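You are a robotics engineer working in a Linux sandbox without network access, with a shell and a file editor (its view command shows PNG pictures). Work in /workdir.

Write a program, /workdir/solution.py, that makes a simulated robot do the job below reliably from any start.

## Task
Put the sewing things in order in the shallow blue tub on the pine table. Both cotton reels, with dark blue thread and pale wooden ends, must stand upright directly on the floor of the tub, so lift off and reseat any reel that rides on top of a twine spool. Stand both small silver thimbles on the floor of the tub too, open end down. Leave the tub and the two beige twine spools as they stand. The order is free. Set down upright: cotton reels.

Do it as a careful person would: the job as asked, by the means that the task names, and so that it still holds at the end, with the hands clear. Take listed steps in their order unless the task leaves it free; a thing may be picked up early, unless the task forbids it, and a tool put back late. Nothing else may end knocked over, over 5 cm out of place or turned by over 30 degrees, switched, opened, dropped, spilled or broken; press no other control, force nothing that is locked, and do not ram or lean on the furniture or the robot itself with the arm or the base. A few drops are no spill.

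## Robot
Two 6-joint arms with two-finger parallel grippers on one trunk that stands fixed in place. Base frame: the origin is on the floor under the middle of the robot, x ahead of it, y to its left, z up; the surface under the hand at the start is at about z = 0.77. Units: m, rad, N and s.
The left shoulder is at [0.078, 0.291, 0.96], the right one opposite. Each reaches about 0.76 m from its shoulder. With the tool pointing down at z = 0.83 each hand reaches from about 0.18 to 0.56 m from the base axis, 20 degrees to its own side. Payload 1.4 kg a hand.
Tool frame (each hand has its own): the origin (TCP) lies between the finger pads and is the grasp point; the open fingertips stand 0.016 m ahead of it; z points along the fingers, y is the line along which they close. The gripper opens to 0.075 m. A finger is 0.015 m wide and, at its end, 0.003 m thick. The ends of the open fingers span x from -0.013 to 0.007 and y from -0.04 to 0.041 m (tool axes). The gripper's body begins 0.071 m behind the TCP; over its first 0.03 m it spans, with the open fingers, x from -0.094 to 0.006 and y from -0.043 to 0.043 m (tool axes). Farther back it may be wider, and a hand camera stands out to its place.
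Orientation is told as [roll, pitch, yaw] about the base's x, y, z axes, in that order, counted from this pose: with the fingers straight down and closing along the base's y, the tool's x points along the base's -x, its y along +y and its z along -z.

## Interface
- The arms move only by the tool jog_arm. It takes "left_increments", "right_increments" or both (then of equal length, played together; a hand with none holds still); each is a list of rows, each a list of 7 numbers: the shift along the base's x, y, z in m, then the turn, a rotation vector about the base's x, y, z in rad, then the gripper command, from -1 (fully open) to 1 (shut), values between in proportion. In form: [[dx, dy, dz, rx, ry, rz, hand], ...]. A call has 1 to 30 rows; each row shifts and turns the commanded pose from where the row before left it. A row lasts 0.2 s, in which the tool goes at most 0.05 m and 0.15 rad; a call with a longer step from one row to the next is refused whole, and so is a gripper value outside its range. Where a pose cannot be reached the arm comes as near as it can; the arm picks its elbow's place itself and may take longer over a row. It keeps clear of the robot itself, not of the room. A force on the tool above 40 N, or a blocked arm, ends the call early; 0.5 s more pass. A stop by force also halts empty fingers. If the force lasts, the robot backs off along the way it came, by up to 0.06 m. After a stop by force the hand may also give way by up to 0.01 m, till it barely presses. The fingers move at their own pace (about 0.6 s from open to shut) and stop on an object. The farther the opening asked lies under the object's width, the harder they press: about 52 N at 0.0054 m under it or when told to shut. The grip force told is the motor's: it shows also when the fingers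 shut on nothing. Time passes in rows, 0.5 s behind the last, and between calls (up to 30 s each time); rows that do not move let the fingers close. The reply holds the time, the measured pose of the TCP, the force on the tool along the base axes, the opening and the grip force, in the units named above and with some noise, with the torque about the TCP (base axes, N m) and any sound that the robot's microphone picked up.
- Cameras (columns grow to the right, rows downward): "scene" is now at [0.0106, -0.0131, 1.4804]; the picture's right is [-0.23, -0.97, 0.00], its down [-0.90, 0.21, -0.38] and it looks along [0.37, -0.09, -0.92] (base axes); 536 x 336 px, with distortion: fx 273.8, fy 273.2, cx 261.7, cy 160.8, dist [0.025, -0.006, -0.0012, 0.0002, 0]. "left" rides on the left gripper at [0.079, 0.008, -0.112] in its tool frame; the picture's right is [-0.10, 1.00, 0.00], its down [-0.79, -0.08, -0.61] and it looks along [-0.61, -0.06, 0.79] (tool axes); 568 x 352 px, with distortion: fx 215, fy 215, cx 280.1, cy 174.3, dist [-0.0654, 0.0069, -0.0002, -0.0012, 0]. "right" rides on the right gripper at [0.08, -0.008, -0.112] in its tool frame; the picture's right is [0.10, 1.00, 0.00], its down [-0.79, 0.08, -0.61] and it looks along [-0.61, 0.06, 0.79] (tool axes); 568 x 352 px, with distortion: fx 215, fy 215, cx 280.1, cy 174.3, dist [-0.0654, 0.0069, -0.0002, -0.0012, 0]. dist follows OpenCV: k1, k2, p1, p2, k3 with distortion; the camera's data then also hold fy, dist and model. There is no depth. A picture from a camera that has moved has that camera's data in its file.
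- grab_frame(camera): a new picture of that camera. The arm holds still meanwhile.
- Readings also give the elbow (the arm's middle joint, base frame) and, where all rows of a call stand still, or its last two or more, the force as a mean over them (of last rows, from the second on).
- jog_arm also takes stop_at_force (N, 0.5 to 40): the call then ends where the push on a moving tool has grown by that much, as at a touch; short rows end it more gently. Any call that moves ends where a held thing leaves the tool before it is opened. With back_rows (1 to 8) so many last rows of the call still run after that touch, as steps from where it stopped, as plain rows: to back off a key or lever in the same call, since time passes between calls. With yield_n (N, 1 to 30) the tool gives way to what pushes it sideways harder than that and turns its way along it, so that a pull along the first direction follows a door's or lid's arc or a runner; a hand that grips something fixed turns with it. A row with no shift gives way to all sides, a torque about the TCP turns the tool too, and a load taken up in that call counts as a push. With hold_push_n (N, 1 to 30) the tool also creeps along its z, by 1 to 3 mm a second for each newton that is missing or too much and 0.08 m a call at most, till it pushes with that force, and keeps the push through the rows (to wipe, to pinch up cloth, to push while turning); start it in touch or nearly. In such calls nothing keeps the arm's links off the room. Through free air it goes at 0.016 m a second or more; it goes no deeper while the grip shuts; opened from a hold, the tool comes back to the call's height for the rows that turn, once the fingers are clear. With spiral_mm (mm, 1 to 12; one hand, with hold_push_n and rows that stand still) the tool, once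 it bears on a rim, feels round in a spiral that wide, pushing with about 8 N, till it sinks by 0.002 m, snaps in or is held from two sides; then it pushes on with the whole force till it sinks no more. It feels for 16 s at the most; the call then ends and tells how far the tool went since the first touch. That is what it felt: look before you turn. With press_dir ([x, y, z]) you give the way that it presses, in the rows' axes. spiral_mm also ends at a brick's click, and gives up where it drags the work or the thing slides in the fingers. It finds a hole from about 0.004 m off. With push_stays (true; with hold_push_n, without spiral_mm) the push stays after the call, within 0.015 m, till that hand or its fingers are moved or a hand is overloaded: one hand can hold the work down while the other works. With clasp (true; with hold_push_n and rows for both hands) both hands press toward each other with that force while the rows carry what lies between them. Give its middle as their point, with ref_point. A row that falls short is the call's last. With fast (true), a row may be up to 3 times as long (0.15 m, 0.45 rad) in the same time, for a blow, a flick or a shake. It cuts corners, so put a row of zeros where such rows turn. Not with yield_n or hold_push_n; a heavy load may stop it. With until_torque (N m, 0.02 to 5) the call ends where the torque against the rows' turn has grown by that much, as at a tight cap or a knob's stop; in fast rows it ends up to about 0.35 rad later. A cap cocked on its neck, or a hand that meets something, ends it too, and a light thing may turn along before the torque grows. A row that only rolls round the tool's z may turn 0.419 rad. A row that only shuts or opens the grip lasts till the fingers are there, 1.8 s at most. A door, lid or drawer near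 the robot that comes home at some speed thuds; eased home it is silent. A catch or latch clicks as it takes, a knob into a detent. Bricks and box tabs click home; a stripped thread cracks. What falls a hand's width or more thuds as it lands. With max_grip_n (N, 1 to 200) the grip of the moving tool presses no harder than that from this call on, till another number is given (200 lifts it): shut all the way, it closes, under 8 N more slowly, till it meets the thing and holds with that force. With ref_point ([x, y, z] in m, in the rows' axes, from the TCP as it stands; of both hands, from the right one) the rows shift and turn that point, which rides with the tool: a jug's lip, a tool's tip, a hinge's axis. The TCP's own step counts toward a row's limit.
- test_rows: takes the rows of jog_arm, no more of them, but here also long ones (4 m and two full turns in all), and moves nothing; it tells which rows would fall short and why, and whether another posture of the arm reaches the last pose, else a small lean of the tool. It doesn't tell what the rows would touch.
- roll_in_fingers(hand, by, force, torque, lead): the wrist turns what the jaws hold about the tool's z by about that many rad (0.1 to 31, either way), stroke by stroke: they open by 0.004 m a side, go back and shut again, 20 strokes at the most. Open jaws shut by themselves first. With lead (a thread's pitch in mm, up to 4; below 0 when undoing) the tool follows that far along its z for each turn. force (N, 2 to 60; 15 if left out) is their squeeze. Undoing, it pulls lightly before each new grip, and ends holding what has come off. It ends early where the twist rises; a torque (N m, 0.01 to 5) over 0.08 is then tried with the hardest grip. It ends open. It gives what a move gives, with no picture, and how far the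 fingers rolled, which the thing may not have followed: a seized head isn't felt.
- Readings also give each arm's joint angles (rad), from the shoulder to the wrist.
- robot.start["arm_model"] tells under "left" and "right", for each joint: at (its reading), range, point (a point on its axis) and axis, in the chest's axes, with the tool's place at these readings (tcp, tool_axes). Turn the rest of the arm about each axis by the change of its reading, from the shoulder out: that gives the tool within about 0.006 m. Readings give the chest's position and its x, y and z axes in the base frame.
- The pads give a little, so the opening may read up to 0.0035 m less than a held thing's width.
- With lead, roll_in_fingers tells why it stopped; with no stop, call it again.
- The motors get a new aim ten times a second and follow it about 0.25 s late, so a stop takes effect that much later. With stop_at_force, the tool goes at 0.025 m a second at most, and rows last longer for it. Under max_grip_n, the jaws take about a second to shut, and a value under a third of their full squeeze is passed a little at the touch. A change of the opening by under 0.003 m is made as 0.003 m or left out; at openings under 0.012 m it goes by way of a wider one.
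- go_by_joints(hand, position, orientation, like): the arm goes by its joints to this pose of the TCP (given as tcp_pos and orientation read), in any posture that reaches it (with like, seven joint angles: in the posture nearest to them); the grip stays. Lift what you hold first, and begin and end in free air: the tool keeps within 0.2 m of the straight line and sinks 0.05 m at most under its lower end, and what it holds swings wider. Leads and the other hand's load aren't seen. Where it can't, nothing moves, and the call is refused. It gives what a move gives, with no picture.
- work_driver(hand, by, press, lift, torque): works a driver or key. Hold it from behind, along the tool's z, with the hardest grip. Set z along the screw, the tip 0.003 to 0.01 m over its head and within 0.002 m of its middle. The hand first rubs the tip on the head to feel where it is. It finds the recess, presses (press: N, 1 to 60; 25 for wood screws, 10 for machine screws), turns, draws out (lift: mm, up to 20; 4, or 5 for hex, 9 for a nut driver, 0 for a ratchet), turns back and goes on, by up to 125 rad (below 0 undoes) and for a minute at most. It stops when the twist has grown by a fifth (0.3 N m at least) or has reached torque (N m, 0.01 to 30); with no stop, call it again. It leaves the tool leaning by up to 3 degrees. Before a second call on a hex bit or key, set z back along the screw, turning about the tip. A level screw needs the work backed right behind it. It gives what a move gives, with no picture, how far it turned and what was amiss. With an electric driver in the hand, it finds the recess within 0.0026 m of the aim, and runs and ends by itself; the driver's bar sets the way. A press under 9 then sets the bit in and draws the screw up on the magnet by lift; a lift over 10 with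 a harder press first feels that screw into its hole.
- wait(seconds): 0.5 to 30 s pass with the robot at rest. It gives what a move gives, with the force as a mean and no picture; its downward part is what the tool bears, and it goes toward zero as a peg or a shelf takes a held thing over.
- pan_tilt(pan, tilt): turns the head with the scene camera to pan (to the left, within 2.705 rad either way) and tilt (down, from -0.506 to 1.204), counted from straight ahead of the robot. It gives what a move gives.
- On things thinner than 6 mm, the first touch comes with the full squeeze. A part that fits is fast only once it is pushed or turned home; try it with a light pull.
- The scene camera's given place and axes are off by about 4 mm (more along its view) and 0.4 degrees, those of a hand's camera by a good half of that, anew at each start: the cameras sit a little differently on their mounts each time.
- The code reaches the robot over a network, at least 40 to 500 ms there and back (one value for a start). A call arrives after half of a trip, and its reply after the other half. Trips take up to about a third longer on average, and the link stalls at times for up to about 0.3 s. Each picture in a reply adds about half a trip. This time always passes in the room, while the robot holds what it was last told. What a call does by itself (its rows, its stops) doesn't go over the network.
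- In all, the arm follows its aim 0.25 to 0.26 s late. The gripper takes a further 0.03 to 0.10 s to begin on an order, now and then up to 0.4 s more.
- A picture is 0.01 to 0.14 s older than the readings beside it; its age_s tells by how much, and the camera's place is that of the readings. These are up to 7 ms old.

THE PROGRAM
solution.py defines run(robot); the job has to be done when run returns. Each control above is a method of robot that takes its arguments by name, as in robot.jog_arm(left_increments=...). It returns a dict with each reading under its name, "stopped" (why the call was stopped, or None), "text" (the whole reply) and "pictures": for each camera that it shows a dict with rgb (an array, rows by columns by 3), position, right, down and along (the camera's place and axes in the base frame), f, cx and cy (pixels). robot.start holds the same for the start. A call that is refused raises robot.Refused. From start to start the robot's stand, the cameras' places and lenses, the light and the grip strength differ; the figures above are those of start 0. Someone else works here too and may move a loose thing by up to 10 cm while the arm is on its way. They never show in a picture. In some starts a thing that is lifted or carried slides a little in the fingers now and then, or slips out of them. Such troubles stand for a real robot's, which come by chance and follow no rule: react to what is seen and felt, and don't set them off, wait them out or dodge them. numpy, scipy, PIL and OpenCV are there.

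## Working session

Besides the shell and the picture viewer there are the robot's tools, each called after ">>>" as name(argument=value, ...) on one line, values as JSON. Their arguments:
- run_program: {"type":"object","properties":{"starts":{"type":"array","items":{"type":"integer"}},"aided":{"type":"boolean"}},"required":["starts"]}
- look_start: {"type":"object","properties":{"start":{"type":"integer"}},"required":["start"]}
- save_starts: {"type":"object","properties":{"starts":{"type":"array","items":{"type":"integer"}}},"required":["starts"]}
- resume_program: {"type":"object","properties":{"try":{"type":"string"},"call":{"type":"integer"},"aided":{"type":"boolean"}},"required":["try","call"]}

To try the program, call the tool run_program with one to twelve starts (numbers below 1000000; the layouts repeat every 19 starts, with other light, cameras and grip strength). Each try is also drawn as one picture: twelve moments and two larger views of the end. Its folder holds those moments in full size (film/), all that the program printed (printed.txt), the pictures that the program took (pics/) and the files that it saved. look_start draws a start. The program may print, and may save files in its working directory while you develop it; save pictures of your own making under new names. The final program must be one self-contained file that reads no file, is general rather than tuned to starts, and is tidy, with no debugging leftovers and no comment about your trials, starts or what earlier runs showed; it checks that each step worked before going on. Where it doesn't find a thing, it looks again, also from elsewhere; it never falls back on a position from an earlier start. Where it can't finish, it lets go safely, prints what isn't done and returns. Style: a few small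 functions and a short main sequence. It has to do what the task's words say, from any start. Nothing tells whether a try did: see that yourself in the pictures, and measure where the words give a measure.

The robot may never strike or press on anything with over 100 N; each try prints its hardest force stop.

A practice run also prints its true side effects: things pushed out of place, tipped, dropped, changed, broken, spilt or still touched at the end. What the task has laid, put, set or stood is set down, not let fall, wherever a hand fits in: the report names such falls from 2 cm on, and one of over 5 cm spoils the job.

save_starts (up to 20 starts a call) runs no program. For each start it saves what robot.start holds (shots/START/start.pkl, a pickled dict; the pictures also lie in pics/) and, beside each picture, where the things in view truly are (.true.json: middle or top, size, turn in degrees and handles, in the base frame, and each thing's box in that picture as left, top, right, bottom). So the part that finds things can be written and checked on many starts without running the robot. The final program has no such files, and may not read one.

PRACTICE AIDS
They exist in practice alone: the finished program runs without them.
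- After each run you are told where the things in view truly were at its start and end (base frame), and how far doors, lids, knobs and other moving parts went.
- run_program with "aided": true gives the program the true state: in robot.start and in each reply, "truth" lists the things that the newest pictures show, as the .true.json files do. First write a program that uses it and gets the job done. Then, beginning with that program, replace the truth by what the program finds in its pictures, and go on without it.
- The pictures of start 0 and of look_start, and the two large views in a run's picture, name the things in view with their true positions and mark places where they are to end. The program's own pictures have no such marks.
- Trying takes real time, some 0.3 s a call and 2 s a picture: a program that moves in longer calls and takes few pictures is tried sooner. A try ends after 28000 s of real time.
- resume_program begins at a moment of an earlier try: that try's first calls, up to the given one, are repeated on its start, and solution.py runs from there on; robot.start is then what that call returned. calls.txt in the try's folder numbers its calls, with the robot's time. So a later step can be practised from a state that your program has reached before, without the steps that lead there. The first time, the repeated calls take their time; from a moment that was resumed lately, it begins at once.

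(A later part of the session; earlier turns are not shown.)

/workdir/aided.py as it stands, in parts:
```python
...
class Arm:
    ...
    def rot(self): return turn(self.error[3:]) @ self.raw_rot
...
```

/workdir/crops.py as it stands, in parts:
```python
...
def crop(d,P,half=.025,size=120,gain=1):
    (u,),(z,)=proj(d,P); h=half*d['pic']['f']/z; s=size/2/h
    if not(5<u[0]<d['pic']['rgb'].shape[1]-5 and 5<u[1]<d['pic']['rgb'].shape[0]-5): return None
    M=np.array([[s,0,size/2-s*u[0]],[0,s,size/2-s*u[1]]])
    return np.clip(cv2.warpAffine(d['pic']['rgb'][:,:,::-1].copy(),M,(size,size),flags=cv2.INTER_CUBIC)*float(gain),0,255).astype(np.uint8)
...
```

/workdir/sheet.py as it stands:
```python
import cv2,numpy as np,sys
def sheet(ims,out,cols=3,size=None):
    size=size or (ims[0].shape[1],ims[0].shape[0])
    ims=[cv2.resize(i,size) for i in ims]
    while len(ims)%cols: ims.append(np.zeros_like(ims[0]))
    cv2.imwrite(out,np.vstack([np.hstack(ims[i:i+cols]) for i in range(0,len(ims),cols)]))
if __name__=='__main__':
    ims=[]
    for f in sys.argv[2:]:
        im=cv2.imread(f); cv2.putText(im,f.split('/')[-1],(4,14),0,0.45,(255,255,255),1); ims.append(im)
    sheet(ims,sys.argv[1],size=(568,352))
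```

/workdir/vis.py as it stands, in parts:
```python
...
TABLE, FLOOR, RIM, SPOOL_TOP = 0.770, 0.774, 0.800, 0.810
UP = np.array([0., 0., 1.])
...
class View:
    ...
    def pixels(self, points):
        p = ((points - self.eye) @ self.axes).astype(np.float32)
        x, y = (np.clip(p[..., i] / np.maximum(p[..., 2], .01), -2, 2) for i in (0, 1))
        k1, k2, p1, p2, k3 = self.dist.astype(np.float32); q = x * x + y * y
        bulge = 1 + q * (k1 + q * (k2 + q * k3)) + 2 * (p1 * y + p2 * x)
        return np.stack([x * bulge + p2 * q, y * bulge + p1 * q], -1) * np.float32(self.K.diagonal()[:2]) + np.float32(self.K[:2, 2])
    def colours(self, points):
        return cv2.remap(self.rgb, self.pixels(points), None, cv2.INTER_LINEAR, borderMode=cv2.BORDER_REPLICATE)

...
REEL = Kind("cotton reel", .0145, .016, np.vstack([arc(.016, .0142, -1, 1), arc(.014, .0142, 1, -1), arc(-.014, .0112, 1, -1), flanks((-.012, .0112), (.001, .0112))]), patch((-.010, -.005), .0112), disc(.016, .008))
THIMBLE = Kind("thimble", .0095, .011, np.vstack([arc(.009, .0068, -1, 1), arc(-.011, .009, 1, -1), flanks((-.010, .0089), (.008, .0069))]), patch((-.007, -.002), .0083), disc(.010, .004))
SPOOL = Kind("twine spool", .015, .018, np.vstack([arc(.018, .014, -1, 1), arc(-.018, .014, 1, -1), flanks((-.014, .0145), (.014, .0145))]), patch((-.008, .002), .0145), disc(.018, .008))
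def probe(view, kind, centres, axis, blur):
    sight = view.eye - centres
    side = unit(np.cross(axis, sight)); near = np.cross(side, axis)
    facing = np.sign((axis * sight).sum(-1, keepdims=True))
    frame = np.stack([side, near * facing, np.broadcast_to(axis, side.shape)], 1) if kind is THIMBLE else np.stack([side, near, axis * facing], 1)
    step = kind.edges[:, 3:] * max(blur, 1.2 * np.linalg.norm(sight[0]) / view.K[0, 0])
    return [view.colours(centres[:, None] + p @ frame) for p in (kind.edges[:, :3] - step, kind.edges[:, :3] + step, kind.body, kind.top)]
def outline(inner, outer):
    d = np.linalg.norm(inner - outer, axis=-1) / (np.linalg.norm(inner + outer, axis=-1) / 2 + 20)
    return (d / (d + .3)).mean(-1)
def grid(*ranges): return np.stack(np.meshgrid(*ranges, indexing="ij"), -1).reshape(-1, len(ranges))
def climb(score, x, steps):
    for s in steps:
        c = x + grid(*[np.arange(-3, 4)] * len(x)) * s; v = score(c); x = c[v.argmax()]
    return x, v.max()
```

```bash
cd /workdir && cat > t11.py <<'E'
import pickle,numpy as np,cv2
from vis import *
np.set_printoptions(suppress=True,precision=2,linewidth=200)
rows=pickle.load(open('rows.pkl','rb'))
def warm(c): return (c[...,0]-c[...,2])/(c[...,0]+c[...,2]+10)
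def navy(c): return (c[...,2]-c[...,1])/(c[...,1]+c[...,2]+10)
def feats(r):
    i,o,b,t=r['p']; bg=np.median(o,0); w=bg.argmin(); s=bg.argmax()
    return dict(score=r['score'],bnavy=navy(b.mean(0)),bwarm=warm(b.mean(0)),bgr=(b.mean(0)[1]-b.mean(0)[0])/(b.mean(0)[1]+b.mean(0)[0]+10),twarm=warm(t.mean(0)),twmin=warm(t).min(),owarm=warm(bg),
      gain=t.mean(0)[w]/(bg[w]+5),gmax=t.max(0)[w]/(bg[w]+5),tb=t.min(1).mean()/(b.min(1).mean()+5),dark=b.mean(0)[s]/(bg[s]+5),ostd=np.std(warm(o)),bdiff=warm(b.mean(0))-warm(bg))
for k in ('cotton reel','thimble','twine spool'):
  for ins in (False,True):
    R=[r for r in rows if r['kind']==k and r['inside']==ins]; e=np.array([np.linalg.norm(r['e']) for r in R]); t=e<.008; f=e>.02
    if not t.any(): continue
    F=[feats(r) for r in R]; print(k,ins,t.sum(),f.sum())
    for key in F[0]:
        a=np.array([x[key] for x in F]); print('   %6s'%key,np.percentile(a[t],[0,2,10,50,90,98,100]),np.percentile(a[f],[0,2,10,50,90,98,100]))
    E=np.array([r['e'] for r in R])[t]*1000; print('   err',E.mean(0),E.std(0))
E
python3 t11.py
```

```text
cotton reel False 48 911
    score [0.38 0.39 0.4  0.43 0.51 0.57 0.57] [0.19 0.22 0.26 0.32 0.43 0.46 0.5 ]
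    bnavy [-0.06 -0.03 -0.02  0.04  0.09  0.12  0.13] [-0.43 -0.35 -0.28 -0.18  0.06  0.1   0.13]
    bwarm [-0.17 -0.17 -0.13 -0.03  0.06  0.08  0.12] [-0.33 -0.29 -0.23  0.28  0.42  0.5   0.57]
      bgr [-0.06 -0.06 -0.05 -0.01  0.04  0.05  0.07] [-0.21 -0.18 -0.15 -0.1   0.17  0.2   0.24]
    twarm [0.23 0.24 0.26 0.33 0.36 0.37 0.38] [-0.32 -0.21  0.01  0.27  0.43  0.51  0.56]
    twmin [0.18 0.18 0.23 0.31 0.35 0.36 0.36] [-0.4  -0.3  -0.2   0.14  0.36  0.47  0.52]
    owarm [0.18 0.19 0.22 0.27 0.34 0.37 0.37] [-0.11 -0.04  0.04  0.25  0.39  0.46  0.52]
     gain [1.05 1.08 1.1  1.18 1.28 1.34 1.41] [0.23 0.36 0.49 0.86 1.47 2.39 3.56]
     gmax [1.16 1.16 1.19 1.29 1.43 1.47 1.51] [0.27 0.39 0.57 1.09 1.96 2.71 3.66]
       tb [1.05 1.06 1.34 1.62 1.98 2.23 2.28] [0.28 0.44 0.63 0.99 2.14 2.81 4.54]
     dark [0.31 0.32 0.35 0.4  0.49 0.55 0.56] [0.21 0.28 0.41 0.78 1.2  1.59 1.88]
     ostd [0.06 0.06 0.07 0.1  0.13 0.13 0.14] [0.03 0.05 0.07 0.14 0.28 0.31 0.34]
    bdiff [-0.38 -0.38 -0.37 -0.31 -0.26 -0.24 -0.24] [-0.49 -0.39 -0.31 -0.01  0.16  0.26  0.37]
   err [-1.06 -1.89  0.  ] [1.59 1.39 0.  ]
cotton reel True 397 6458
    score [0.37 0.42 0.49 0.59 0.67 0.69 0.71] [0.18 0.24 0.28 0.36 0.44 0.5  0.57]
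    bnavy [-0.05  0.02  0.05  0.11  0.16  0.18  0.2 ] [-0.4  -0.25 -0.2   0.    0.06  0.11  0.22]
    bwarm [-0.35 -0.31 -0.27 -0.18 -0.07  0.    0.12] [-0.37 -0.26 -0.21 -0.07  0.3   0.37  0.54]
      bgr [-0.07 -0.02  0.02  0.07  0.12  0.14  0.17] [-0.19 -0.14 -0.1   0.06  0.16  0.18  0.24]
    twarm [0.16 0.22 0.28 0.35 0.38 0.41 0.42] [-0.36 -0.29 -0.21  0.13  0.39  0.49  0.64]
    twmin [-0.04  0.06  0.23  0.33  0.37  0.4   0.41] [-0.48 -0.35 -0.3  -0.15  0.32  0.48  0.62]
    owarm [-0.15 -0.09 -0.04  0.04  0.15  0.19  0.23] [-0.27 -0.17 -0.11  0.02  0.21  0.35  0.52]
     gain [0.8  0.89 1.01 1.35 2.81 3.04 3.33] [0.12 0.39 0.56 0.97 1.8  2.56 4.55]
     gmax [0.85 0.99 1.11 1.46 2.93 3.17 3.66] [0.23 0.5  0.77 1.31 2.54 3.22 5.4 ]
       tb [0.74 0.97 1.28 2.42 3.55 4.05 4.86] [0.08 0.35 0.49 0.91 2.13 3.16 5.37]
     dark [0.16 0.26 0.32 0.46 0.63 0.72 0.87] [0.17 0.32 0.45 0.84 1.35 1.91 3.46]
     ostd [0.1  0.12 0.14 0.17 0.2  0.22 0.24] [0.04 0.09 0.14 0.2  0.27 0.32 0.37]
    bdiff [-0.46 -0.38 -0.32 -0.22 -0.13 -0.04  0.18] [-0.68 -0.42 -0.27 -0.06  0.22  0.33  0.5 ]
   err [ 0.52 -0.59  0.  ] [0.97 1.25 0.  ]
thimble False 241 1311
    score [0.33 0.4  0.44 0.49 0.55 0.57 0.58] [0.19 0.25 0.29 0.39 0.47 0.54 0.63]
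    bnavy [-0.43 -0.41 -0.38 -0.3  -0.21 -0.16 -0.13] [-0.44 -0.35 -0.26 -0.14  0.08  0.11  0.13]
    bwarm [0.22 0.25 0.34 0.44 0.53 0.57 0.59] [-0.34 -0.3  -0.25  0.21  0.38  0.49  0.59]
      bgr [-0.22 -0.22 -0.19 -0.17 -0.13 -0.1  -0.09] [-0.22 -0.18 -0.14 -0.08  0.18  0.21  0.25]
    twarm [0.08 0.08 0.1  0.13 0.19 0.23 0.25] [-0.31 -0.25 -0.19 -0.01  0.37  0.47  0.59]
    twmin [0.01 0.02 0.03 0.06 0.1  0.13 0.19] [-0.38 -0.34 -0.3  -0.16  0.33  0.43  0.56]
    owarm [0.18 0.3  0.34 0.41 0.49 0.51 0.53] [-0.28 -0.23 -0.14  0.13  0.38  0.47  0.54]
     gain [0.51 0.79 1.45 1.69 1.87 1.92 1.97] [0.26 0.42 0.56 0.92 1.37 1.75 2.32]
     gmax [0.54 0.82 2.03 2.46 2.91 3.07 3.26] [0.31 0.46 0.65 1.22 1.96 2.4  3.79]
       tb [0.98 1.08 2.03 2.99 3.6  4.07 4.3 ] [0.27 0.48 0.66 1.09 1.83 2.11 2.85]
     dark [0.46 0.52 0.55 0.59 0.66 0.7  0.97] [0.21 0.37 0.51 0.72 1.21 1.67 2.72]
     ostd [0.01 0.01 0.01 0.03 0.07 0.12 0.13] [0.02 0.03 0.06 0.18 0.26 0.29 0.31]
    bdiff [-0.23 -0.17 -0.1   0.03  0.13  0.17  0.19] [-0.42 -0.28 -0.2  -0.03  0.14  0.25  0.57]
   err [-0.92 -0.22  0.  ] [1.41 1.73 0.  ]
thimble True 80 2393
    score [0.32 0.32 0.35 0.42 0.47 0.48 0.48] [0.24 0.29 0.33 0.4  0.48 0.56 0.62]
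    bnavy [-0.01  0.01  0.02  0.04  0.07  0.07  0.08] [-0.29 -0.25 -0.22 -0.02  0.06  0.16  0.22]
    bwarm [-0.26 -0.25 -0.23 -0.2  -0.15 -0.12 -0.1 ] [-0.38 -0.28 -0.2  -0.01  0.32  0.37  0.42]
      bgr [0.1  0.1  0.12 0.15 0.17 0.19 0.19] [-0.17 -0.14 -0.11  0.03  0.15  0.17  0.21]
    twarm [-0.17 -0.03  0.02  0.06  0.1   0.11  0.13] [-0.42 -0.27 -0.2   0.01  0.29  0.35  0.44]
    twmin [-0.28 -0.24 -0.05  0.02  0.07  0.08  0.09] [-0.46 -0.35 -0.28 -0.13  0.22  0.28  0.41]
    owarm [-0.25 -0.25 -0.23 -0.18 -0.13 -0.11 -0.07] [-0.29 -0.19 -0.12  0.01  0.16  0.24  0.32]
     gain [0.93 1.35 1.71 2.07 2.37 2.61 2.69] [0.18 0.43 0.57 0.91 1.72 2.35 3.57]
     gmax [1.29 2.13 2.57 2.91 3.45 4.45 4.93] [0.22 0.54 0.71 1.16 2.19 3.03 4.35]
       tb [0.74 1.41 1.54 2.48 2.88 3.1  3.15] [0.15 0.34 0.55 0.98 1.67 2.21 3.7 ]
     dark [0.51 0.53 0.59 0.74 1.06 1.13 1.22] [0.15 0.26 0.41 0.92 1.5  2.04 3.08]
     ostd [0.02 0.02 0.02 0.04 0.07 0.1  0.11] [0.04 0.09 0.13 0.19 0.24 0.28 0.32]
    bdiff [-0.09 -0.08 -0.06 -0.01  0.03  0.05  0.08] [-0.55 -0.39 -0.2  -0.02  0.27  0.39  0.59]
   err [-1.52  1.72  0.  ] [0.83 1.93 0.  ]
twine spool True 423 3084
    score [0.27 0.33 0.39 0.49 0.57 0.6  0.64] [0.18 0.24 0.28 0.35 0.45 0.52 0.56]
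    bnavy [-0.25 -0.23 -0.2  -0.15 -0.08 -0.05  0.03] [-0.28 -0.25 -0.14  0.01  0.07  0.13  0.18]
    bwarm [-0.11  0.03  0.11  0.2   0.29  0.33  0.37] [-0.31 -0.25 -0.21 -0.09  0.21  0.37  0.42]
      bgr [-0.13 -0.12 -0.1  -0.05 -0.01  0.03  0.09] [-0.17 -0.14 -0.08  0.08  0.15  0.18  0.2 ]
    twarm [-0.23 -0.18  0.02  0.25  0.31  0.33  0.36] [-0.36 -0.3  -0.24 -0.06  0.32  0.38  0.49]
    twmin [-0.31 -0.26 -0.18  0.22  0.3   0.32  0.35] [-0.46 -0.37 -0.31 -0.2   0.28  0.36  0.41]
    owarm [-0.22 -0.19 -0.16 -0.09  0.01  0.08  0.18] [-0.26 -0.19 -0.15  0.02  0.2   0.3   0.42]
     gain [0.48 0.57 0.88 2.35 3.04 3.3  3.38] [0.25 0.41 0.54 0.94 2.14 3.18 3.84]
     gmax [0.52 0.69 1.08 2.55 3.23 3.49 3.56] [0.27 0.56 0.74 1.25 2.73 3.34 4.57]
       tb [0.74 1.   1.42 2.2  3.07 3.52 4.77] [0.24 0.36 0.47 0.79 1.82 2.43 4.52]
     dark [0.17 0.24 0.33 0.5  0.8  0.94 1.12] [0.24 0.4  0.53 0.88 1.27 1.81 2.88]
     ostd [0.04 0.05 0.06 0.13 0.25 0.28 0.3 ] [0.03 0.06 0.13 0.2  0.26 0.29 0.34]
    bdiff [-0.05  0.05  0.13  0.3   0.4   0.44  0.46] [-0.5  -0.37 -0.28 -0.11  0.23  0.4   0.55]
   err [-0.47  0.42  0.  ] [1.83 1.87 0.  ]
```

```bash
cd /workdir && cat > t12.py <<'E'
import pickle,numpy as np,cv2
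from vis import *
np.set_printoptions(suppress=True,precision=2,linewidth=200)
S=pickle.load(open('set1.pkl','rb')); rows=pickle.load(open('rows.pkl','rb'))
def wp(c):
    r,g,b=np.moveaxis(c,-1,0); return np.stack([(r-b)/(r+b+10),(b-g)/(b+g+10)+(r-g)/(r+g+10)],-1)
from collections import defaultdict
D=defaultdict(lambda:defaultdict(list))
for n,d in enumerate(S):
    v=View(d['pic']); v.eye,v.axes=d['eye'],d['axes']
    c=wp(v.rgb); k=(d['run'][5:],d['cam'])
    P=np.c_[grid(np.arange(.25,.65,.01),np.arange(-.3,.3,.01)),np.full(2400,.77)]; u=v.pixels(P); ok=(u[:,0]>0)&(u[:,0]<535)&(u[:,1]>0)&(u[:,1]<330)
    col=v.colours(P[None])[0][ok]; w=wp(col)
    D[k]['wood'].append(np.median(w[w[:,0]>.25],0)); D[k]['lum'].append(np.median(col[w[:,0]>.25],0))
    if (w[:,0]<-.08).sum()>20: D[k]['tub'].append(np.median(w[w[:,0]<-.08],0))
    if d['cam']!='scene': D[k]['finger'].append(np.median(c[290:310,250:310].reshape(-1,2),0))
for r in rows:
    if np.linalg.norm(r['e'])<.005 and r['kind']=='cotton reel':
        d=S[r['n']];k=(d['run'][5:],d['cam']); D[k]['thr_in' if r['inside'] else 'thr_out'].append(wp(r['p'][2].mean(0))); D[k]['flange'].append(wp(r['p'][3].mean(0)))
for k in sorted(D,key=lambda k:k[::-1]): print('%12s %5s'%k,*['%s %s'%(q,np.median(D[k][q],0)) for q in ('lum','wood','tub','finger','flange','thr_in','thr_out') if D[k][q]])
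E
python3 t12.py
```

```text
  006_start0  left lum [223.12 168.39  80.  ] wood [ 0.46 -0.21] tub [-0.21 -0.12] finger [ 0.   -0.04] flange [ 0.35 -0.12] thr_in [-0.21  0.03]
  007_start1  left lum [199.97 150.2   69.62] wood [ 0.43 -0.18] tub [-0.22 -0.12] finger [ 0.05 -0.04] flange [ 0.36 -0.12] thr_in [-0.19  0.03]
 007_start10  left lum [228.13 173.07  84.96] wood [ 0.42 -0.16] tub [-0.24 -0.09] finger [ 0.02 -0.01] flange [ 0.32 -0.09] thr_in [-0.25  0.06]
 007_start11  left lum [231.   167.12  75.21] wood [ 0.45 -0.17] tub [-0.18 -0.12] finger [ 0.19 -0.04] flange [ 0.38 -0.11] thr_in [-0.19  0.03]
  007_start2  left lum [198.33 144.52  70.06] wood [ 0.46 -0.16] tub [-0.22 -0.08] finger [ 0.04 -0.  ] flange [ 0.35 -0.09] thr_in [-0.22  0.07]
  007_start3  left lum [203.84 149.45  69.96] wood [ 0.47 -0.19] tub [-0.21 -0.1 ] finger [ 0.03 -0.03] flange [ 0.36 -0.11] thr_in [-0.21  0.05]
  007_start4  left lum [209.06 151.35  69.77] wood [ 0.48 -0.19] tub [-0.19 -0.12] finger [ 0.08 -0.03] flange [ 0.38 -0.12] thr_in [-0.2   0.04]
  007_start5  left lum [216.46 163.84  73.74] wood [ 0.45 -0.21] tub [-0.2  -0.13] finger [ 0.04 -0.05] flange [ 0.37 -0.14] thr_in [-0.21  0.01]
  007_start6  left lum [194.71 139.37  64.68] wood [ 0.46 -0.17] tub [-0.2  -0.09] finger [ 0.04 -0.02] flange [ 0.37 -0.1 ] thr_in [-0.18  0.05]
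  007_start7  left lum [242.65 171.52  75.83] wood [ 0.45 -0.16] tub [-0.17 -0.09] finger [ 0.11 -0.01] flange [ 0.38 -0.1 ] thr_in [-0.17  0.07]
  007_start8  left lum [187.57 143.35  67.37] wood [ 0.45 -0.21] tub [-0.23 -0.12] finger [-0.01 -0.04] flange [ 0.34 -0.13] thr_in [-0.26  0.03]
  007_start9  left lum [221.96 158.85  72.06] wood [ 0.47 -0.18] tub [-0.17 -0.12] finger [ 0.1  -0.04] flange [ 0.4  -0.12] thr_in [-0.15  0.03]
  006_start0 right lum [216.94 155.53  72.28] wood [ 0.48 -0.19] tub [-0.18 -0.09] finger [ 0.04 -0.03] flange [ 0.34 -0.1 ] thr_in [-0.15  0.05] thr_out [-0.08  0.05]
  007_start1 right lum [188.68 140.75  67.78] wood [ 0.44 -0.17] tub [-0.2  -0.09] finger [ 0.01 -0.02] flange [ 0.32 -0.08] thr_in [-0.13  0.05] thr_out [0.01 0.05]
 007_start10 right lum [222.8  172.05  86.46] wood [ 0.43 -0.19] tub [-0.21 -0.08] finger [ 0.02 -0.02] flange [ 0.29 -0.08] thr_in [-0.15  0.05] thr_out [-0.06  0.05]
 007_start11 right lum [184.15 137.53  64.19] wood [ 0.45 -0.19] tub [-0.17 -0.1 ] finger [ 0.07 -0.05] flange [ 0.33 -0.1 ] thr_in [-0.08  0.02] thr_out [0.02 0.02]
  007_start2 right lum [203.21 145.84  72.66] wood [ 0.46 -0.16] tub [-0.19 -0.05] finger [0.02 0.02] flange [ 0.31 -0.04] thr_in [-0.16  0.09] thr_out [-0.05  0.09]
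  007_start3 right lum [231.7  167.65  78.89] wood [ 0.48 -0.19] tub [-0.18 -0.09] finger [ 0.03 -0.02] flange [ 0.32 -0.08] thr_in [-0.16  0.05] thr_out [-0.09  0.06]
  007_start4 right lum [219.58 158.64  73.7 ] wood [ 0.46 -0.17] tub [-0.16 -0.09] finger [ 0.08 -0.02] flange [ 0.36 -0.09] thr_in [-0.12  0.05] thr_out [0.03 0.05]
  007_start5 right lum [219.67 160.6   72.61] wood [ 0.47 -0.19] tub [-0.15 -0.1 ] finger [ 0.02 -0.04] flange [ 0.36 -0.11] thr_in [-0.12  0.02] thr_out [0.01 0.02]
  007_start6 right lum [204.55 146.8   68.39] wood [ 0.49 -0.19] tub [-0.19 -0.09] finger [ 0.03 -0.03] flange [ 0.36 -0.09] thr_in [-0.12  0.04] thr_out [-0.05  0.04]
  007_start7 right lum [226.1  168.81  80.14] wood [ 0.44 -0.18] tub [-0.15 -0.08] finger [ 0.08 -0.01] flange [ 0.34 -0.08] thr_in [-0.07  0.07] thr_out [0.02 0.07]
  007_start8 right lum [188.07 144.19  67.61] wood [ 0.45 -0.21] tub [-0.22 -0.12] finger [-0.   -0.05] flange [ 0.31 -0.12] thr_in [-0.18  0.02] thr_out [-0.1   0.02]
  007_start9 right lum [193.96 142.57  63.35] wood [ 0.47 -0.2 ] tub [-0.16 -0.12] finger [ 0.08 -0.05] flange [ 0.37 -0.12] thr_in [-0.07  0.03] thr_out [0.04 0.01]
  006_start0 scene lum [199.72 154.7   76.55] wood [ 0.42 -0.19] tub [-0.17 -0.11]
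  007_start1 scene lum [190.91 141.41  74.65] wood [ 0.42 -0.16] tub [-0.15 -0.08]
 007_start10 scene lum [240.35 176.76  98.07] wood [ 0.4  -0.14] tub [-0.14 -0.06]
 007_start11 scene lum [196.1  149.17  83.88] wood [ 0.38 -0.14] tub [-0.15 -0.07]
  007_start2 scene lum [197.5  142.42  77.6 ] wood [ 0.42 -0.13] tub [-0.15 -0.05]
  007_start3 scene lum [192.76 140.95  71.26] wood [ 0.44 -0.16] tub [-0.14 -0.07]
  007_start4 scene lum [240.33 179.9   92.66] wood [ 0.42 -0.17] tub [-0.13 -0.08]
  007_start5 scene lum [252.62 184.7   91.73] wood [ 0.45 -0.19] tub [-0.1 -0.1]
  007_start6 scene lum [220.45 161.5   78.13] wood [ 0.46 -0.19] tub [-0.14 -0.1 ]
  007_start7 scene lum [237.53 170.25  90.47] wood [ 0.43 -0.14] tub [-0.09 -0.06]
  007_start8 scene lum [186.4  139.44  67.93] wood [ 0.44 -0.18] tub [-0.16 -0.09]
  007_start9 scene lum [212.58 159.66  80.3 ] wood [ 0.44 -0.18] tub [-0.13 -0.11]
```

```bash
cd /workdir && cat > t13.py <<'E'
import pickle,numpy as np,cv2
from vis import *
from sheet import sheet
np.set_printoptions(suppress=True,precision=2,linewidth=200)
S=pickle.load(open('set1.pkl','rb'))
DOWN=np.diag([-1.,1,-1])
def tool_view(d):
    v=View(d['pic']); R=d['raw_rot']@DOWN
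    v.eye=(v.eye-d['raw_pos'])@R; v.axes=R.T@v.axes; return v
ims=[];seen=set()
for d in S:
    if d['cam']=='scene' or d['gap']<.07 or (d['run'],d['cam']) in seen or d['run'][-2:] not in ('t0','t3','t4','t8'): continue
    seen.add((d['run'],d['cam'])); v=tool_view(d); g=d['gap']/2
    print(d['run'],d['cam'],v.eye*1000,d['gap'])
    for s in (1,-1):
        lines=[[(.007,g+.0025,.015),(.007,g+.006,-.013),(.007,g+.022,-.05)],[(.007,g,-.03),(.007,g,.015),(-.005,g,.015),(-.04,g,-.03)]]
        u0=v.pixels(np.array([.007,s*g,.004])); Z=6
        M=np.array([[Z,0,150-Z*u0[0]],[0,Z,150-Z*u0[1]]]); im=cv2.warpAffine(d['pic']['rgb'][:,:,::-1].copy(),M,(300,400),flags=cv2.INTER_CUBIC)
        im=(255*(im/255)**.6).astype(np.uint8)
        for l in lines:
            u=(v.pixels(np.array(l)*[1,s,1])-u0)*Z+150; cv2.polylines(im,[u.astype(np.int32)],False,(0,0,255),1)
        ims.append(im)
sheet(ims,'view/a.png',cols=6)
E
python3 t13.py
```

```text
runs/006_start0 right [  78.85   -8.28 -112.28] 0.0751
runs/006_start0 left [  80.02    7.96 -112.16] 0.0751
runs/007_start3 right [  78.7    -7.43 -112.38] 0.075
runs/007_start3 left [  80.36    6.26 -111.77] 0.075
runs/007_start4 right [  78.93   -7.82 -112.09] 0.075
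runs/007_start4 left [  79.94    6.78 -112.25] 0.075
runs/007_start8 right [  79.59   -8.02 -112.38] 0.075
runs/007_start8 left [  79.98    8.87 -111.9 ] 0.075
```

View /workdir/view/a.png

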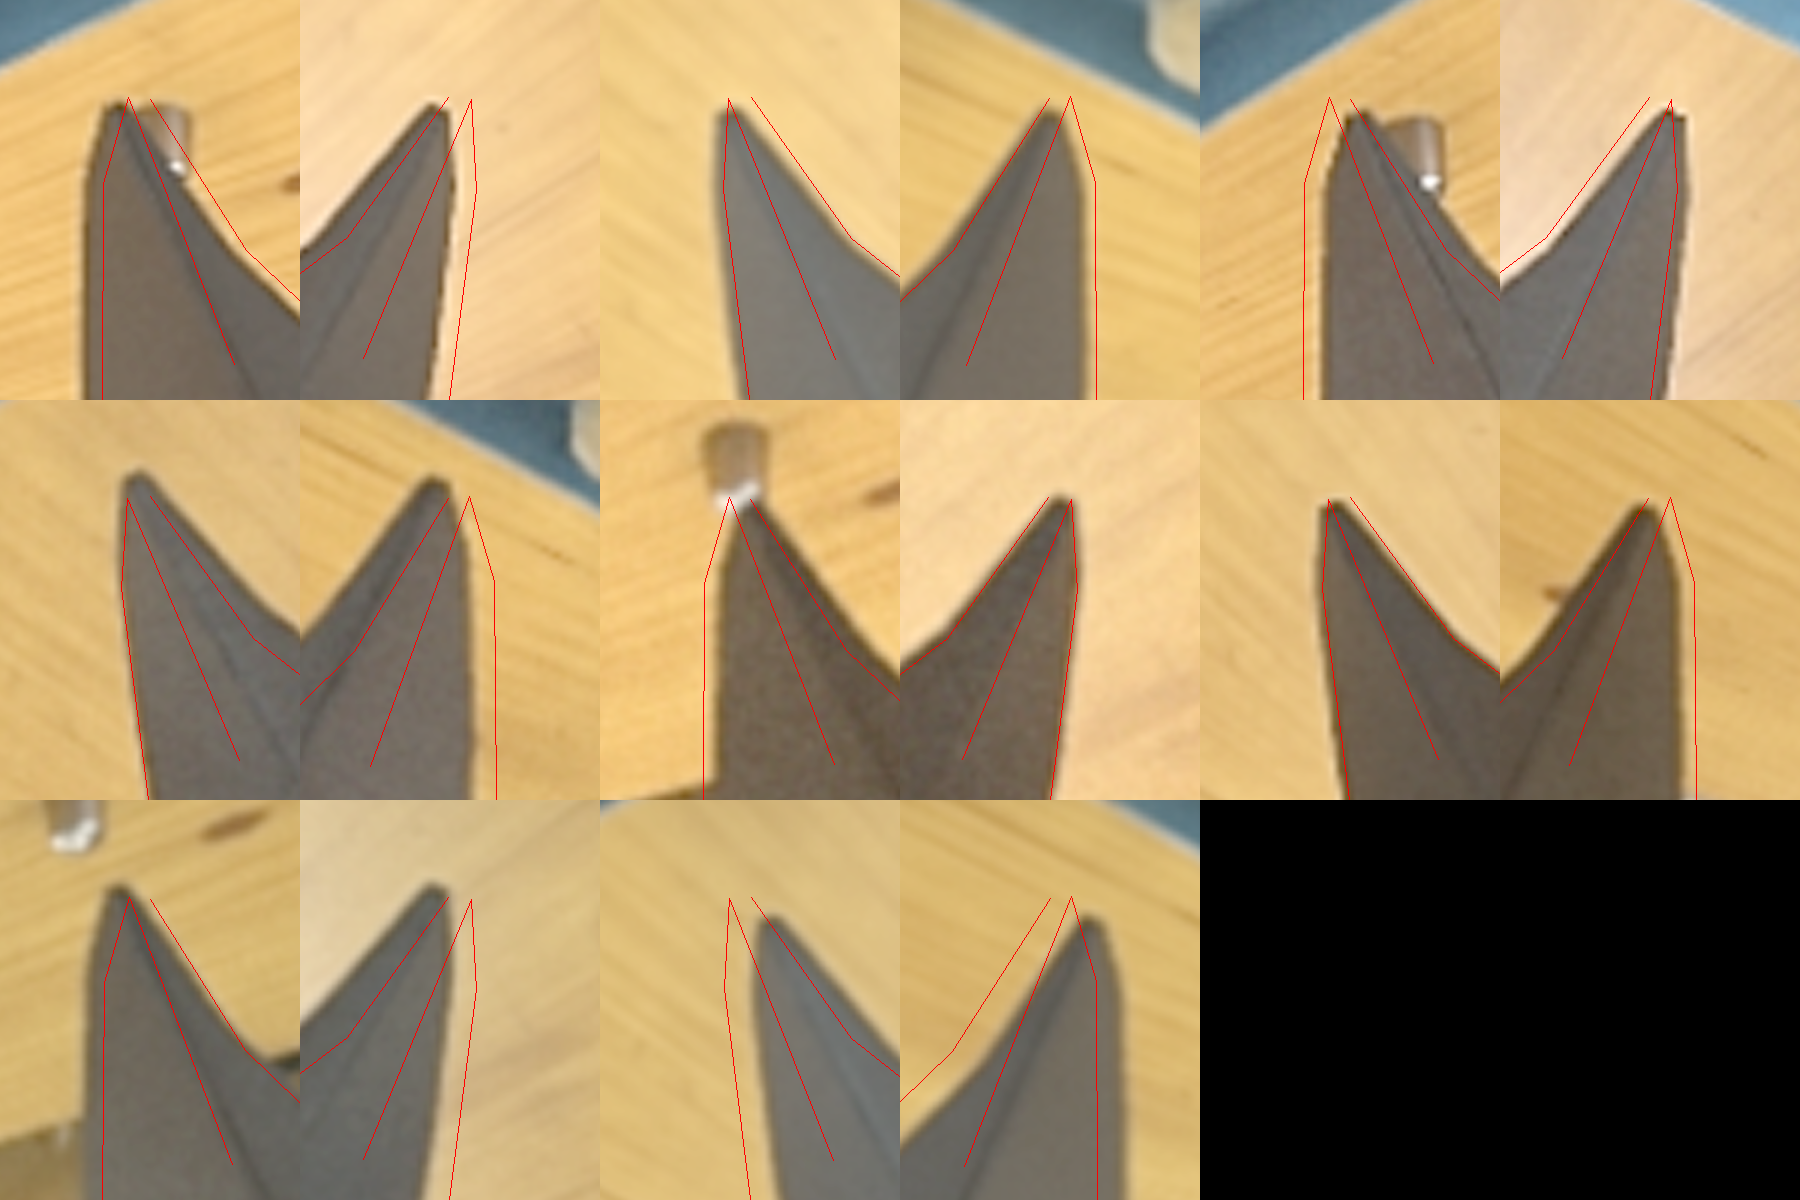

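```bash
cd /workdir && cat > t14.py <<'E'
import pickle,numpy as np,cv2
from vis import *
from collections import defaultdict
np.set_printoptions(suppress=True,precision=2,linewidth=200)
S=pickle.load(open('set1.pkl','rb'))
DOWN=np.diag([-1.,1,-1])
def tool_view(d):
    v=View(d['pic']); R=d['raw_rot']@DOWN
    v.eye=(v.eye-d['raw_pos'])@R; v.axes=R.T@v.axes; return v
def tips(gap):
    outer=np.linspace([.007,.0028,.013,0,1,0],[.007,.006,-.013,0,1,0],6)
    inner=np.linspace([-.005,0,.015,0,-1,0],[-.025,0,-.011,0,-1,0],4)
    end=[[.007,.001,.015,0,0,1.5]]*2+[[.003,0,.015,0,-1,0]]
    one=np.vstack([outer,inner,end])+[0,gap/2,0,0,0,0]
    return np.vstack([one,one*[1,-1,1,1,-1,1]])
D=defaultdict(list)
for d in S:
    if d['cam']=='scene' or d['gap']<.04 or d['pos'][2]<.85: continue
    v=tool_view(d); T=tips(d['gap'])
    def score(x,w): return outline(*[v.colours(T[:,:3]+s*w*T[:,3:]-x[:,None]) for s in(-1,1)])
    x=np.zeros(3)
    for st,w in((.002,.0015),(.0007,.0008),(.0002,.0007)): x,sc=climb(lambda c:score(c,w),x,[st])
    D[d['run'],d['cam']].append(np.r_[x*1000,sc,d['gap']*1000])
A=[]
for k,v in sorted(D.items()):
    v=np.array(v); o=v[:,4]>70; print(k,o.sum(),np.median(v[o],0),v[o].std(0)[:4],'| narrow',np.median(v[~o],0)[:4]); A.append(np.median(v[o],0))
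print(np.mean(A,0),np.std(A,0))
E
python3 t14.py
```

```text
('runs/006_start0', 'left') 4 [-0.1   1.1   1.75  0.61 74.75] [0.26 0.13 0.24 0.07] | narrow [-1.4   0.8   4.    0.57]
('runs/006_start0', 'right') 4 [-0.6   2.5   1.    0.65 74.75] [0.37 0.18 0.16 0.05] | narrow [-1.3   2.5   2.2   0.58]
('runs/007_start1', 'left') 4 [-2.25  4.1   3.7   0.61 74.9 ] [0.36 0.26 0.4  0.05] | narrow [-3.35  3.8   5.45  0.58]
('runs/007_start1', 'right') 4 [-3.9   1.1  -0.35  0.59 74.9 ] [0.66 0.09 0.95 0.04] | narrow [-4.4   1.1   0.2   0.51]
('runs/007_start10', 'left') 5 [ 3.8  -1.8  -1.1   0.65 74.9 ] [0.1  0.16 0.35 0.07] | narrow [ 2.5  -2.2   1.2   0.62]
('runs/007_start10', 'right') 4 [-1.8   2.9   3.5   0.67 74.55] [0.26 0.09 0.33 0.03] | narrow [-2.5   2.9   5.5   0.62]
('runs/007_start11', 'left') 4 [ 2.9  -1.5   4.15  0.66 74.9 ] [0.18 0.18 0.31 0.05] | narrow [ 1.8  -1.6   6.1   0.64]
('runs/007_start11', 'right') 4 [-0.7   1.4  -0.55  0.64 75.1 ] [0.22 0.26 0.51 0.03] | narrow [-1.5   1.3   1.5   0.56]
('runs/007_start2', 'left') 4 [ 2.1   0.35  0.95  0.62 74.75] [0.47 0.15 0.61 0.06] | narrow [1.  0.1 2.6 0.6]
('runs/007_start2', 'right') 4 [ 1.65 -0.4   2.    0.68 74.75] [0.11 0.13 0.41 0.05] | narrow [ 0.9 -0.5  3.3  0.6]
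('runs/007_start3', 'left') 4 [-5.4   0.8   3.1   0.59 74.8 ] [0.35 0.22 0.52 0.05] | narrow [-6.3   0.45  4.95  0.55]
('runs/007_start3', 'right') 4 [-0.9  -1.5   3.15  0.63 74.6 ] [0.18 0.25 0.46 0.02] | narrow [-1.5  -1.5   4.6   0.55]
('runs/007_start4', 'left') 4 [-1.65  1.1   3.    0.66 74.85] [0.21 0.14 0.29 0.05] | narrow [-2.7   0.5   4.7   0.67]
('runs/007_start4', 'right') 4 [-1.75 -0.7   3.    0.65 74.95] [0.08 0.17 0.19 0.03] | narrow [-2.5  -0.7   4.    0.61]
('runs/007_start5', 'left') 4 [-0.7   0.6   2.7   0.64 74.95] [0.17 0.1  0.41 0.06] | narrow [-1.4   0.3   4.55  0.6 ]
('runs/007_start5', 'right') 4 [ 1.9   1.5  -2.35  0.64 75.1 ] [0.22 0.18 0.08 0.03] | narrow [ 1.1   1.3  -0.7   0.56]
('runs/007_start6', 'left') 4 [-1.2  -0.9   2.7   0.58 74.9 ] [0.41 0.14 0.75 0.06] | narrow [-2.35 -1.3   5.1   0.5 ]
('runs/007_start6', 'right') 4 [ 0.6   1.3  -2.4   0.61 74.9 ] [0.1  0.   0.1  0.05] | narrow [-0.4   1.3  -1.1   0.56]
('runs/007_start7', 'left') 4 [-3.3   0.5   2.75  0.63 74.65] [0.14 0.   0.12 0.04] | narrow [-4.    0.    4.5   0.68]
('runs/007_start7', 'right') 4 [-1.1   1.4  -1.5   0.63 74.9 ] [0.22 0.17 0.46 0.03] | narrow [-2.2   1.4   0.4   0.58]
('runs/007_start8', 'left') 4 [ 1.55 -3.1   2.    0.59 74.85] [0.25 0.26 0.5  0.05] | narrow [ 0.6  -2.9   4.3   0.57]
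('runs/007_start8', 'right') 4 [-2.3   2.7   0.65  0.59 75.  ] [0.19 0.09 0.42 0.04] | narrow [-2.9   2.5   2.3   0.54]
('runs/007_start9', 'left') 4 [ 0.7   1.8   0.85  0.6  74.7 ] [0.26 0.13 0.27 0.05] | narrow [-0.7   1.6   3.1   0.63]
('runs/007_start9', 'right') 4 [ 2.55  0.9   2.8   0.59 74.9 ] [0.21 0.09 0.75 0.02] | narrow [1.3  0.7  4.3  0.54]
[-0.41  0.67  1.48  0.63 74.85] [2.22 1.63 1.91 0.03 0.14]
```

```bash
cd /workdir && cat >> vis.py <<'E'

def warmth(c): return (c[..., 0] - c[..., 2]) / (c[..., 0] + c[..., 2] + 10)
def purple(c): return (c[..., 0] + c[..., 2] - 2 * c[..., 1]) / (c.sum(-1) * 2 / 3 + 10)
def ramp(x, zero, one): return np.clip((x - zero) / (one - zero), 0, 1)
def outline(inner, outer):
    d = np.nan_to_num(np.linalg.norm(inner - outer, axis=-1) / (np.linalg.norm(inner + outer, axis=-1) / 2 + 20))
    return (d / (d + .3)).mean(-1)
def gates(kind, inner, outer, body, top):
    if kind is REEL:
        return [ramp(warmth(top).min(-1), 0, .15), ramp(warmth(top).mean(-1) - warmth(body).max(-1), .05, .2), ramp(purple(body.mean(1)), -.06, -.01)]
    if kind is SPOOL:
        return [ramp(warmth(top).min(-1), 0, .15), ramp(warmth(body).min(-1), -.05, .05), ramp(warmth(body).mean(-1) - warmth(np.nan_to_num(outer)).mean(-1), .05, .2)]
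    around = np.median(np.nan_to_num(outer), 1); white = top.min(-1).mean(-1)
    return [ramp(white / (around.min(-1) + 5), 1.1, 1.5), ramp(white / (body.min(-1).mean(-1) + 5), 1.1, 1.5), ramp(abs(warmth(top.mean(1))), .3, .22), ramp(abs(warmth(body.mean(1)) - warmth(around)), .35, .2)]
def match(view, kind, centres, axis, blur):
    p = probe(view, kind, centres, axis, blur)
    return np.nan_to_num(outline(*p[:2]) * np.prod(gates(kind, *p), 0))
FINGER = np.array([[.015, -.005, .003], [-.013, -.027, .0066], [-.05, -.056, .023], [-.071, -.072, .026]])
def mask_fingers(view, pos, rot, gap):
    for s in (1, -1):
        sec = [[(x, s * (gap / 2 + y), z) for x in (.007, far) for y in (0, t)] for z, far, t in FINGER]
        for a, b in zip(sec, sec[1:]):
            u = view.pixels(pos + np.array(a + b) @ rot.T)
            cv2.fillConvexPoly(view.rgb, cv2.convexHull(u.round().astype(np.int32)), (np.nan,) * 3)
def tips(gap):
    outer=np.linspace([.007,.0028,.013,0,1,0],[.007,.006,-.013,0,1,0],6)
    inner=np.linspace([-.005,0,.015,0,-1,0],[-.025,0,-.011,0,-1,0],4)
    end=[[.007,.001,.015,0,0,1.5]]*2+[[.003,0,.015,0,-1,0]]
    one=np.vstack([outer,inner,end])+[0,gap/2+.0006,0,0,0,0]
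    return np.vstack([one,one*[1,-1,1,1,-1,1]])
DOWN=np.diag([-1.,1,-1])
def mount(v,pos,rot,gap):
    T=tips(gap); x=np.zeros(3)
    for st,w in((.002,.0015),(.0007,.0008),(.0002,.0007)):
        x,sc=climb(lambda c:outline(*[v.colours(pos+(T[:,:3]+s*w*T[:,3:]-c[:,None])@rot.T) for s in(-1,1)]),x,[st])
    return x
E
cat > t15.py <<'E'
import pickle,numpy as np,cv2
from vis import *
from scipy.ndimage import maximum_filter
np.set_printoptions(suppress=True,precision=2,linewidth=200)
S=pickle.load(open('set1.pkl','rb')); rows=[]; mo={}; miss=[]
for n,d in enumerate(S):
    if d['cam']=='scene' or d['gap']<.029: continue
    v=View(d['pic']); v.eye,v.axes=d['eye'],d['axes']; R=d['rot']@DOWN; k=d['run'],d['cam']
    if k not in mo: mo[k]=mount(v,d['pos'],R,d['gap'])
    mask_fingers(v,d['pos']-R@mo[k],R,d['gap'])
    xs=np.arange(-.14,.14,.002)+d['mid'][0]; ys=np.arange(-.24,.24,.002)+d['mid'][1]
    G=grid(xs,ys)
    def seen(P):
        u=v.pixels(P); return (u[...,0]>30)&(u[...,0]<538)&(u[...,1]>15)&(u[...,1]<190)&(np.linalg.norm(P-v.eye,axis=-1)<.31)
    ok=seen(np.c_[G,np.full(len(G),.785)])
    ins=(abs(G-d['mid'][:2])<[.06,.08]).all(1)
    for kind,base in ((REEL,None),(THIMBLE,None),(SPOOL,FLOOR),(REEL,SPOOL_TOP)):
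        z=(np.where(ins,FLOOR,TABLE) if base is None else np.full(len(G),base))+kind.half
        k=ok&(ins if base else True)
        if not k.any(): continue
        C=np.c_[G,z]; s=np.zeros(len(G)); s[k]=match(v,kind,C[k],UP,.0018); M=s.reshape(len(xs),-1)
        pk=np.flatnonzero(((M==maximum_filter(M,7))&(M>.1)).ravel()); pk=pk[np.argsort(-s[pk])][:12]
        for i in pk:
            x,sc=climb(lambda c:match(v,kind,np.c_[c,np.full(len(c),z[i])],UP,0),G[i],(.0007,.0002))
            c=np.r_[x,z[i]]; T=[t for t in d['truth'] if t['name']==kind.name]
            e=min([c-t['centre'] for t in T],key=np.linalg.norm) if T else np.ones(3)
            rows.append(dict(n=n,kind=kind.name,base=base,c=c,e=e,score=sc,p=[q[0] for q in probe(v,kind,c[None],UP,0)],inside=ins[i],u=v.pixels(c),dist=np.linalg.norm(c-v.eye)))
    for t in d['truth']:
        c=np.array(t['centre'])
        if t['name'] in('cotton reel','thimble','twine spool') and seen(c) and not np.isnan(v.colours(c[None,None])).any():
            miss.append(dict(n=n,kind=t['name'],c=c,inside=t['foot_top_z'][0]>.772,score=max([r['score'] for r in rows[-50:] if r['n']==n and r['kind']==t['name'] and np.linalg.norm(r['c']-c)<.009]+[0])))
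pickle.dump((rows,miss),open('rows.pkl','wb'))
E
cat > t16.py <<'E'
import pickle,numpy as np,cv2
from crops import *
np.set_printoptions(suppress=True,precision=2,linewidth=200)
S=pickle.load(open('set1.pkl','rb'));rows,miss=pickle.load(open('rows.pkl','rb'))
# suppression along the line of sight
keep=[]
for r in sorted(rows,key=lambda r:-r['score']):
    if not any(k['n']==r['n'] and np.linalg.norm(k['u']-r['u'])*r['dist']/215<.014 for k in keep): keep.append(r)
ims=[]
for k in ('cotton reel','thimble','twine spool'):
  for ins in (False,True):
    F=[r for r in keep if r['kind']==k and r['inside']==ins and np.linalg.norm(r['e'])>.009]; T=sorted([r for r in miss if r['kind']==k and r['inside']==ins],key=lambda r:r['score'])
    if not T: continue
    print(k,ins,len(T),'true',np.percentile([r['score'] for r in T],[0,5,10,25,50,95]),'false',np.array([r['score'] for r in F[:12]]))
    for L,col in ((T,(0,255,0)),(F,(0,0,255))):
        row=[]
        for r in L[:12]:
            im=crop(S[r['n']],r['c'],half=.04)
            if im is None: continue
            cv2.putText(im,'%.2f %d'%(r['score'],r['n']),(2,12),0,.4,col,1); cv2.circle(im,(60,60),2,col,-1); row.append(im)
        ims+=(row+[np.zeros((120,120,3),np.uint8)]*12)[:12]
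sheet(ims,'view/a.png',cols=12)
E
time python3 t15.py; python3 t16.py
```

```text
cotton reel False 48 true [0.38 0.39 0.4  0.41 0.43 0.55] false [0.43 0.43 0.38 0.37 0.36 0.33 0.27 0.26 0.25 0.23 0.23 0.21]
cotton reel True 372 true [0.   0.37 0.49 0.53 0.58 0.68] false [0.45 0.41 0.41 0.4  0.39 0.37 0.37 0.37 0.37 0.37 0.36 0.35]
thimble False 221 true [0.   0.31 0.42 0.45 0.48 0.56] false [0.45 0.44 0.44 0.44 0.44 0.44 0.44 0.44 0.43 0.43 0.43 0.43]
thimble True 108 true [0.   0.32 0.33 0.36 0.4  0.47] false [0.44 0.43 0.43 0.43 0.43 0.43 0.42 0.42 0.42 0.42 0.42 0.41]
twine spool True 399 true [0.   0.   0.   0.18 0.46 0.59] false [0.37 0.37 0.35 0.35 0.34 0.34 0.32 0.32 0.31 0.3  0.3  0.29]
real	1m7.862s
user	1m1.774s
sys	0m4.415s
```

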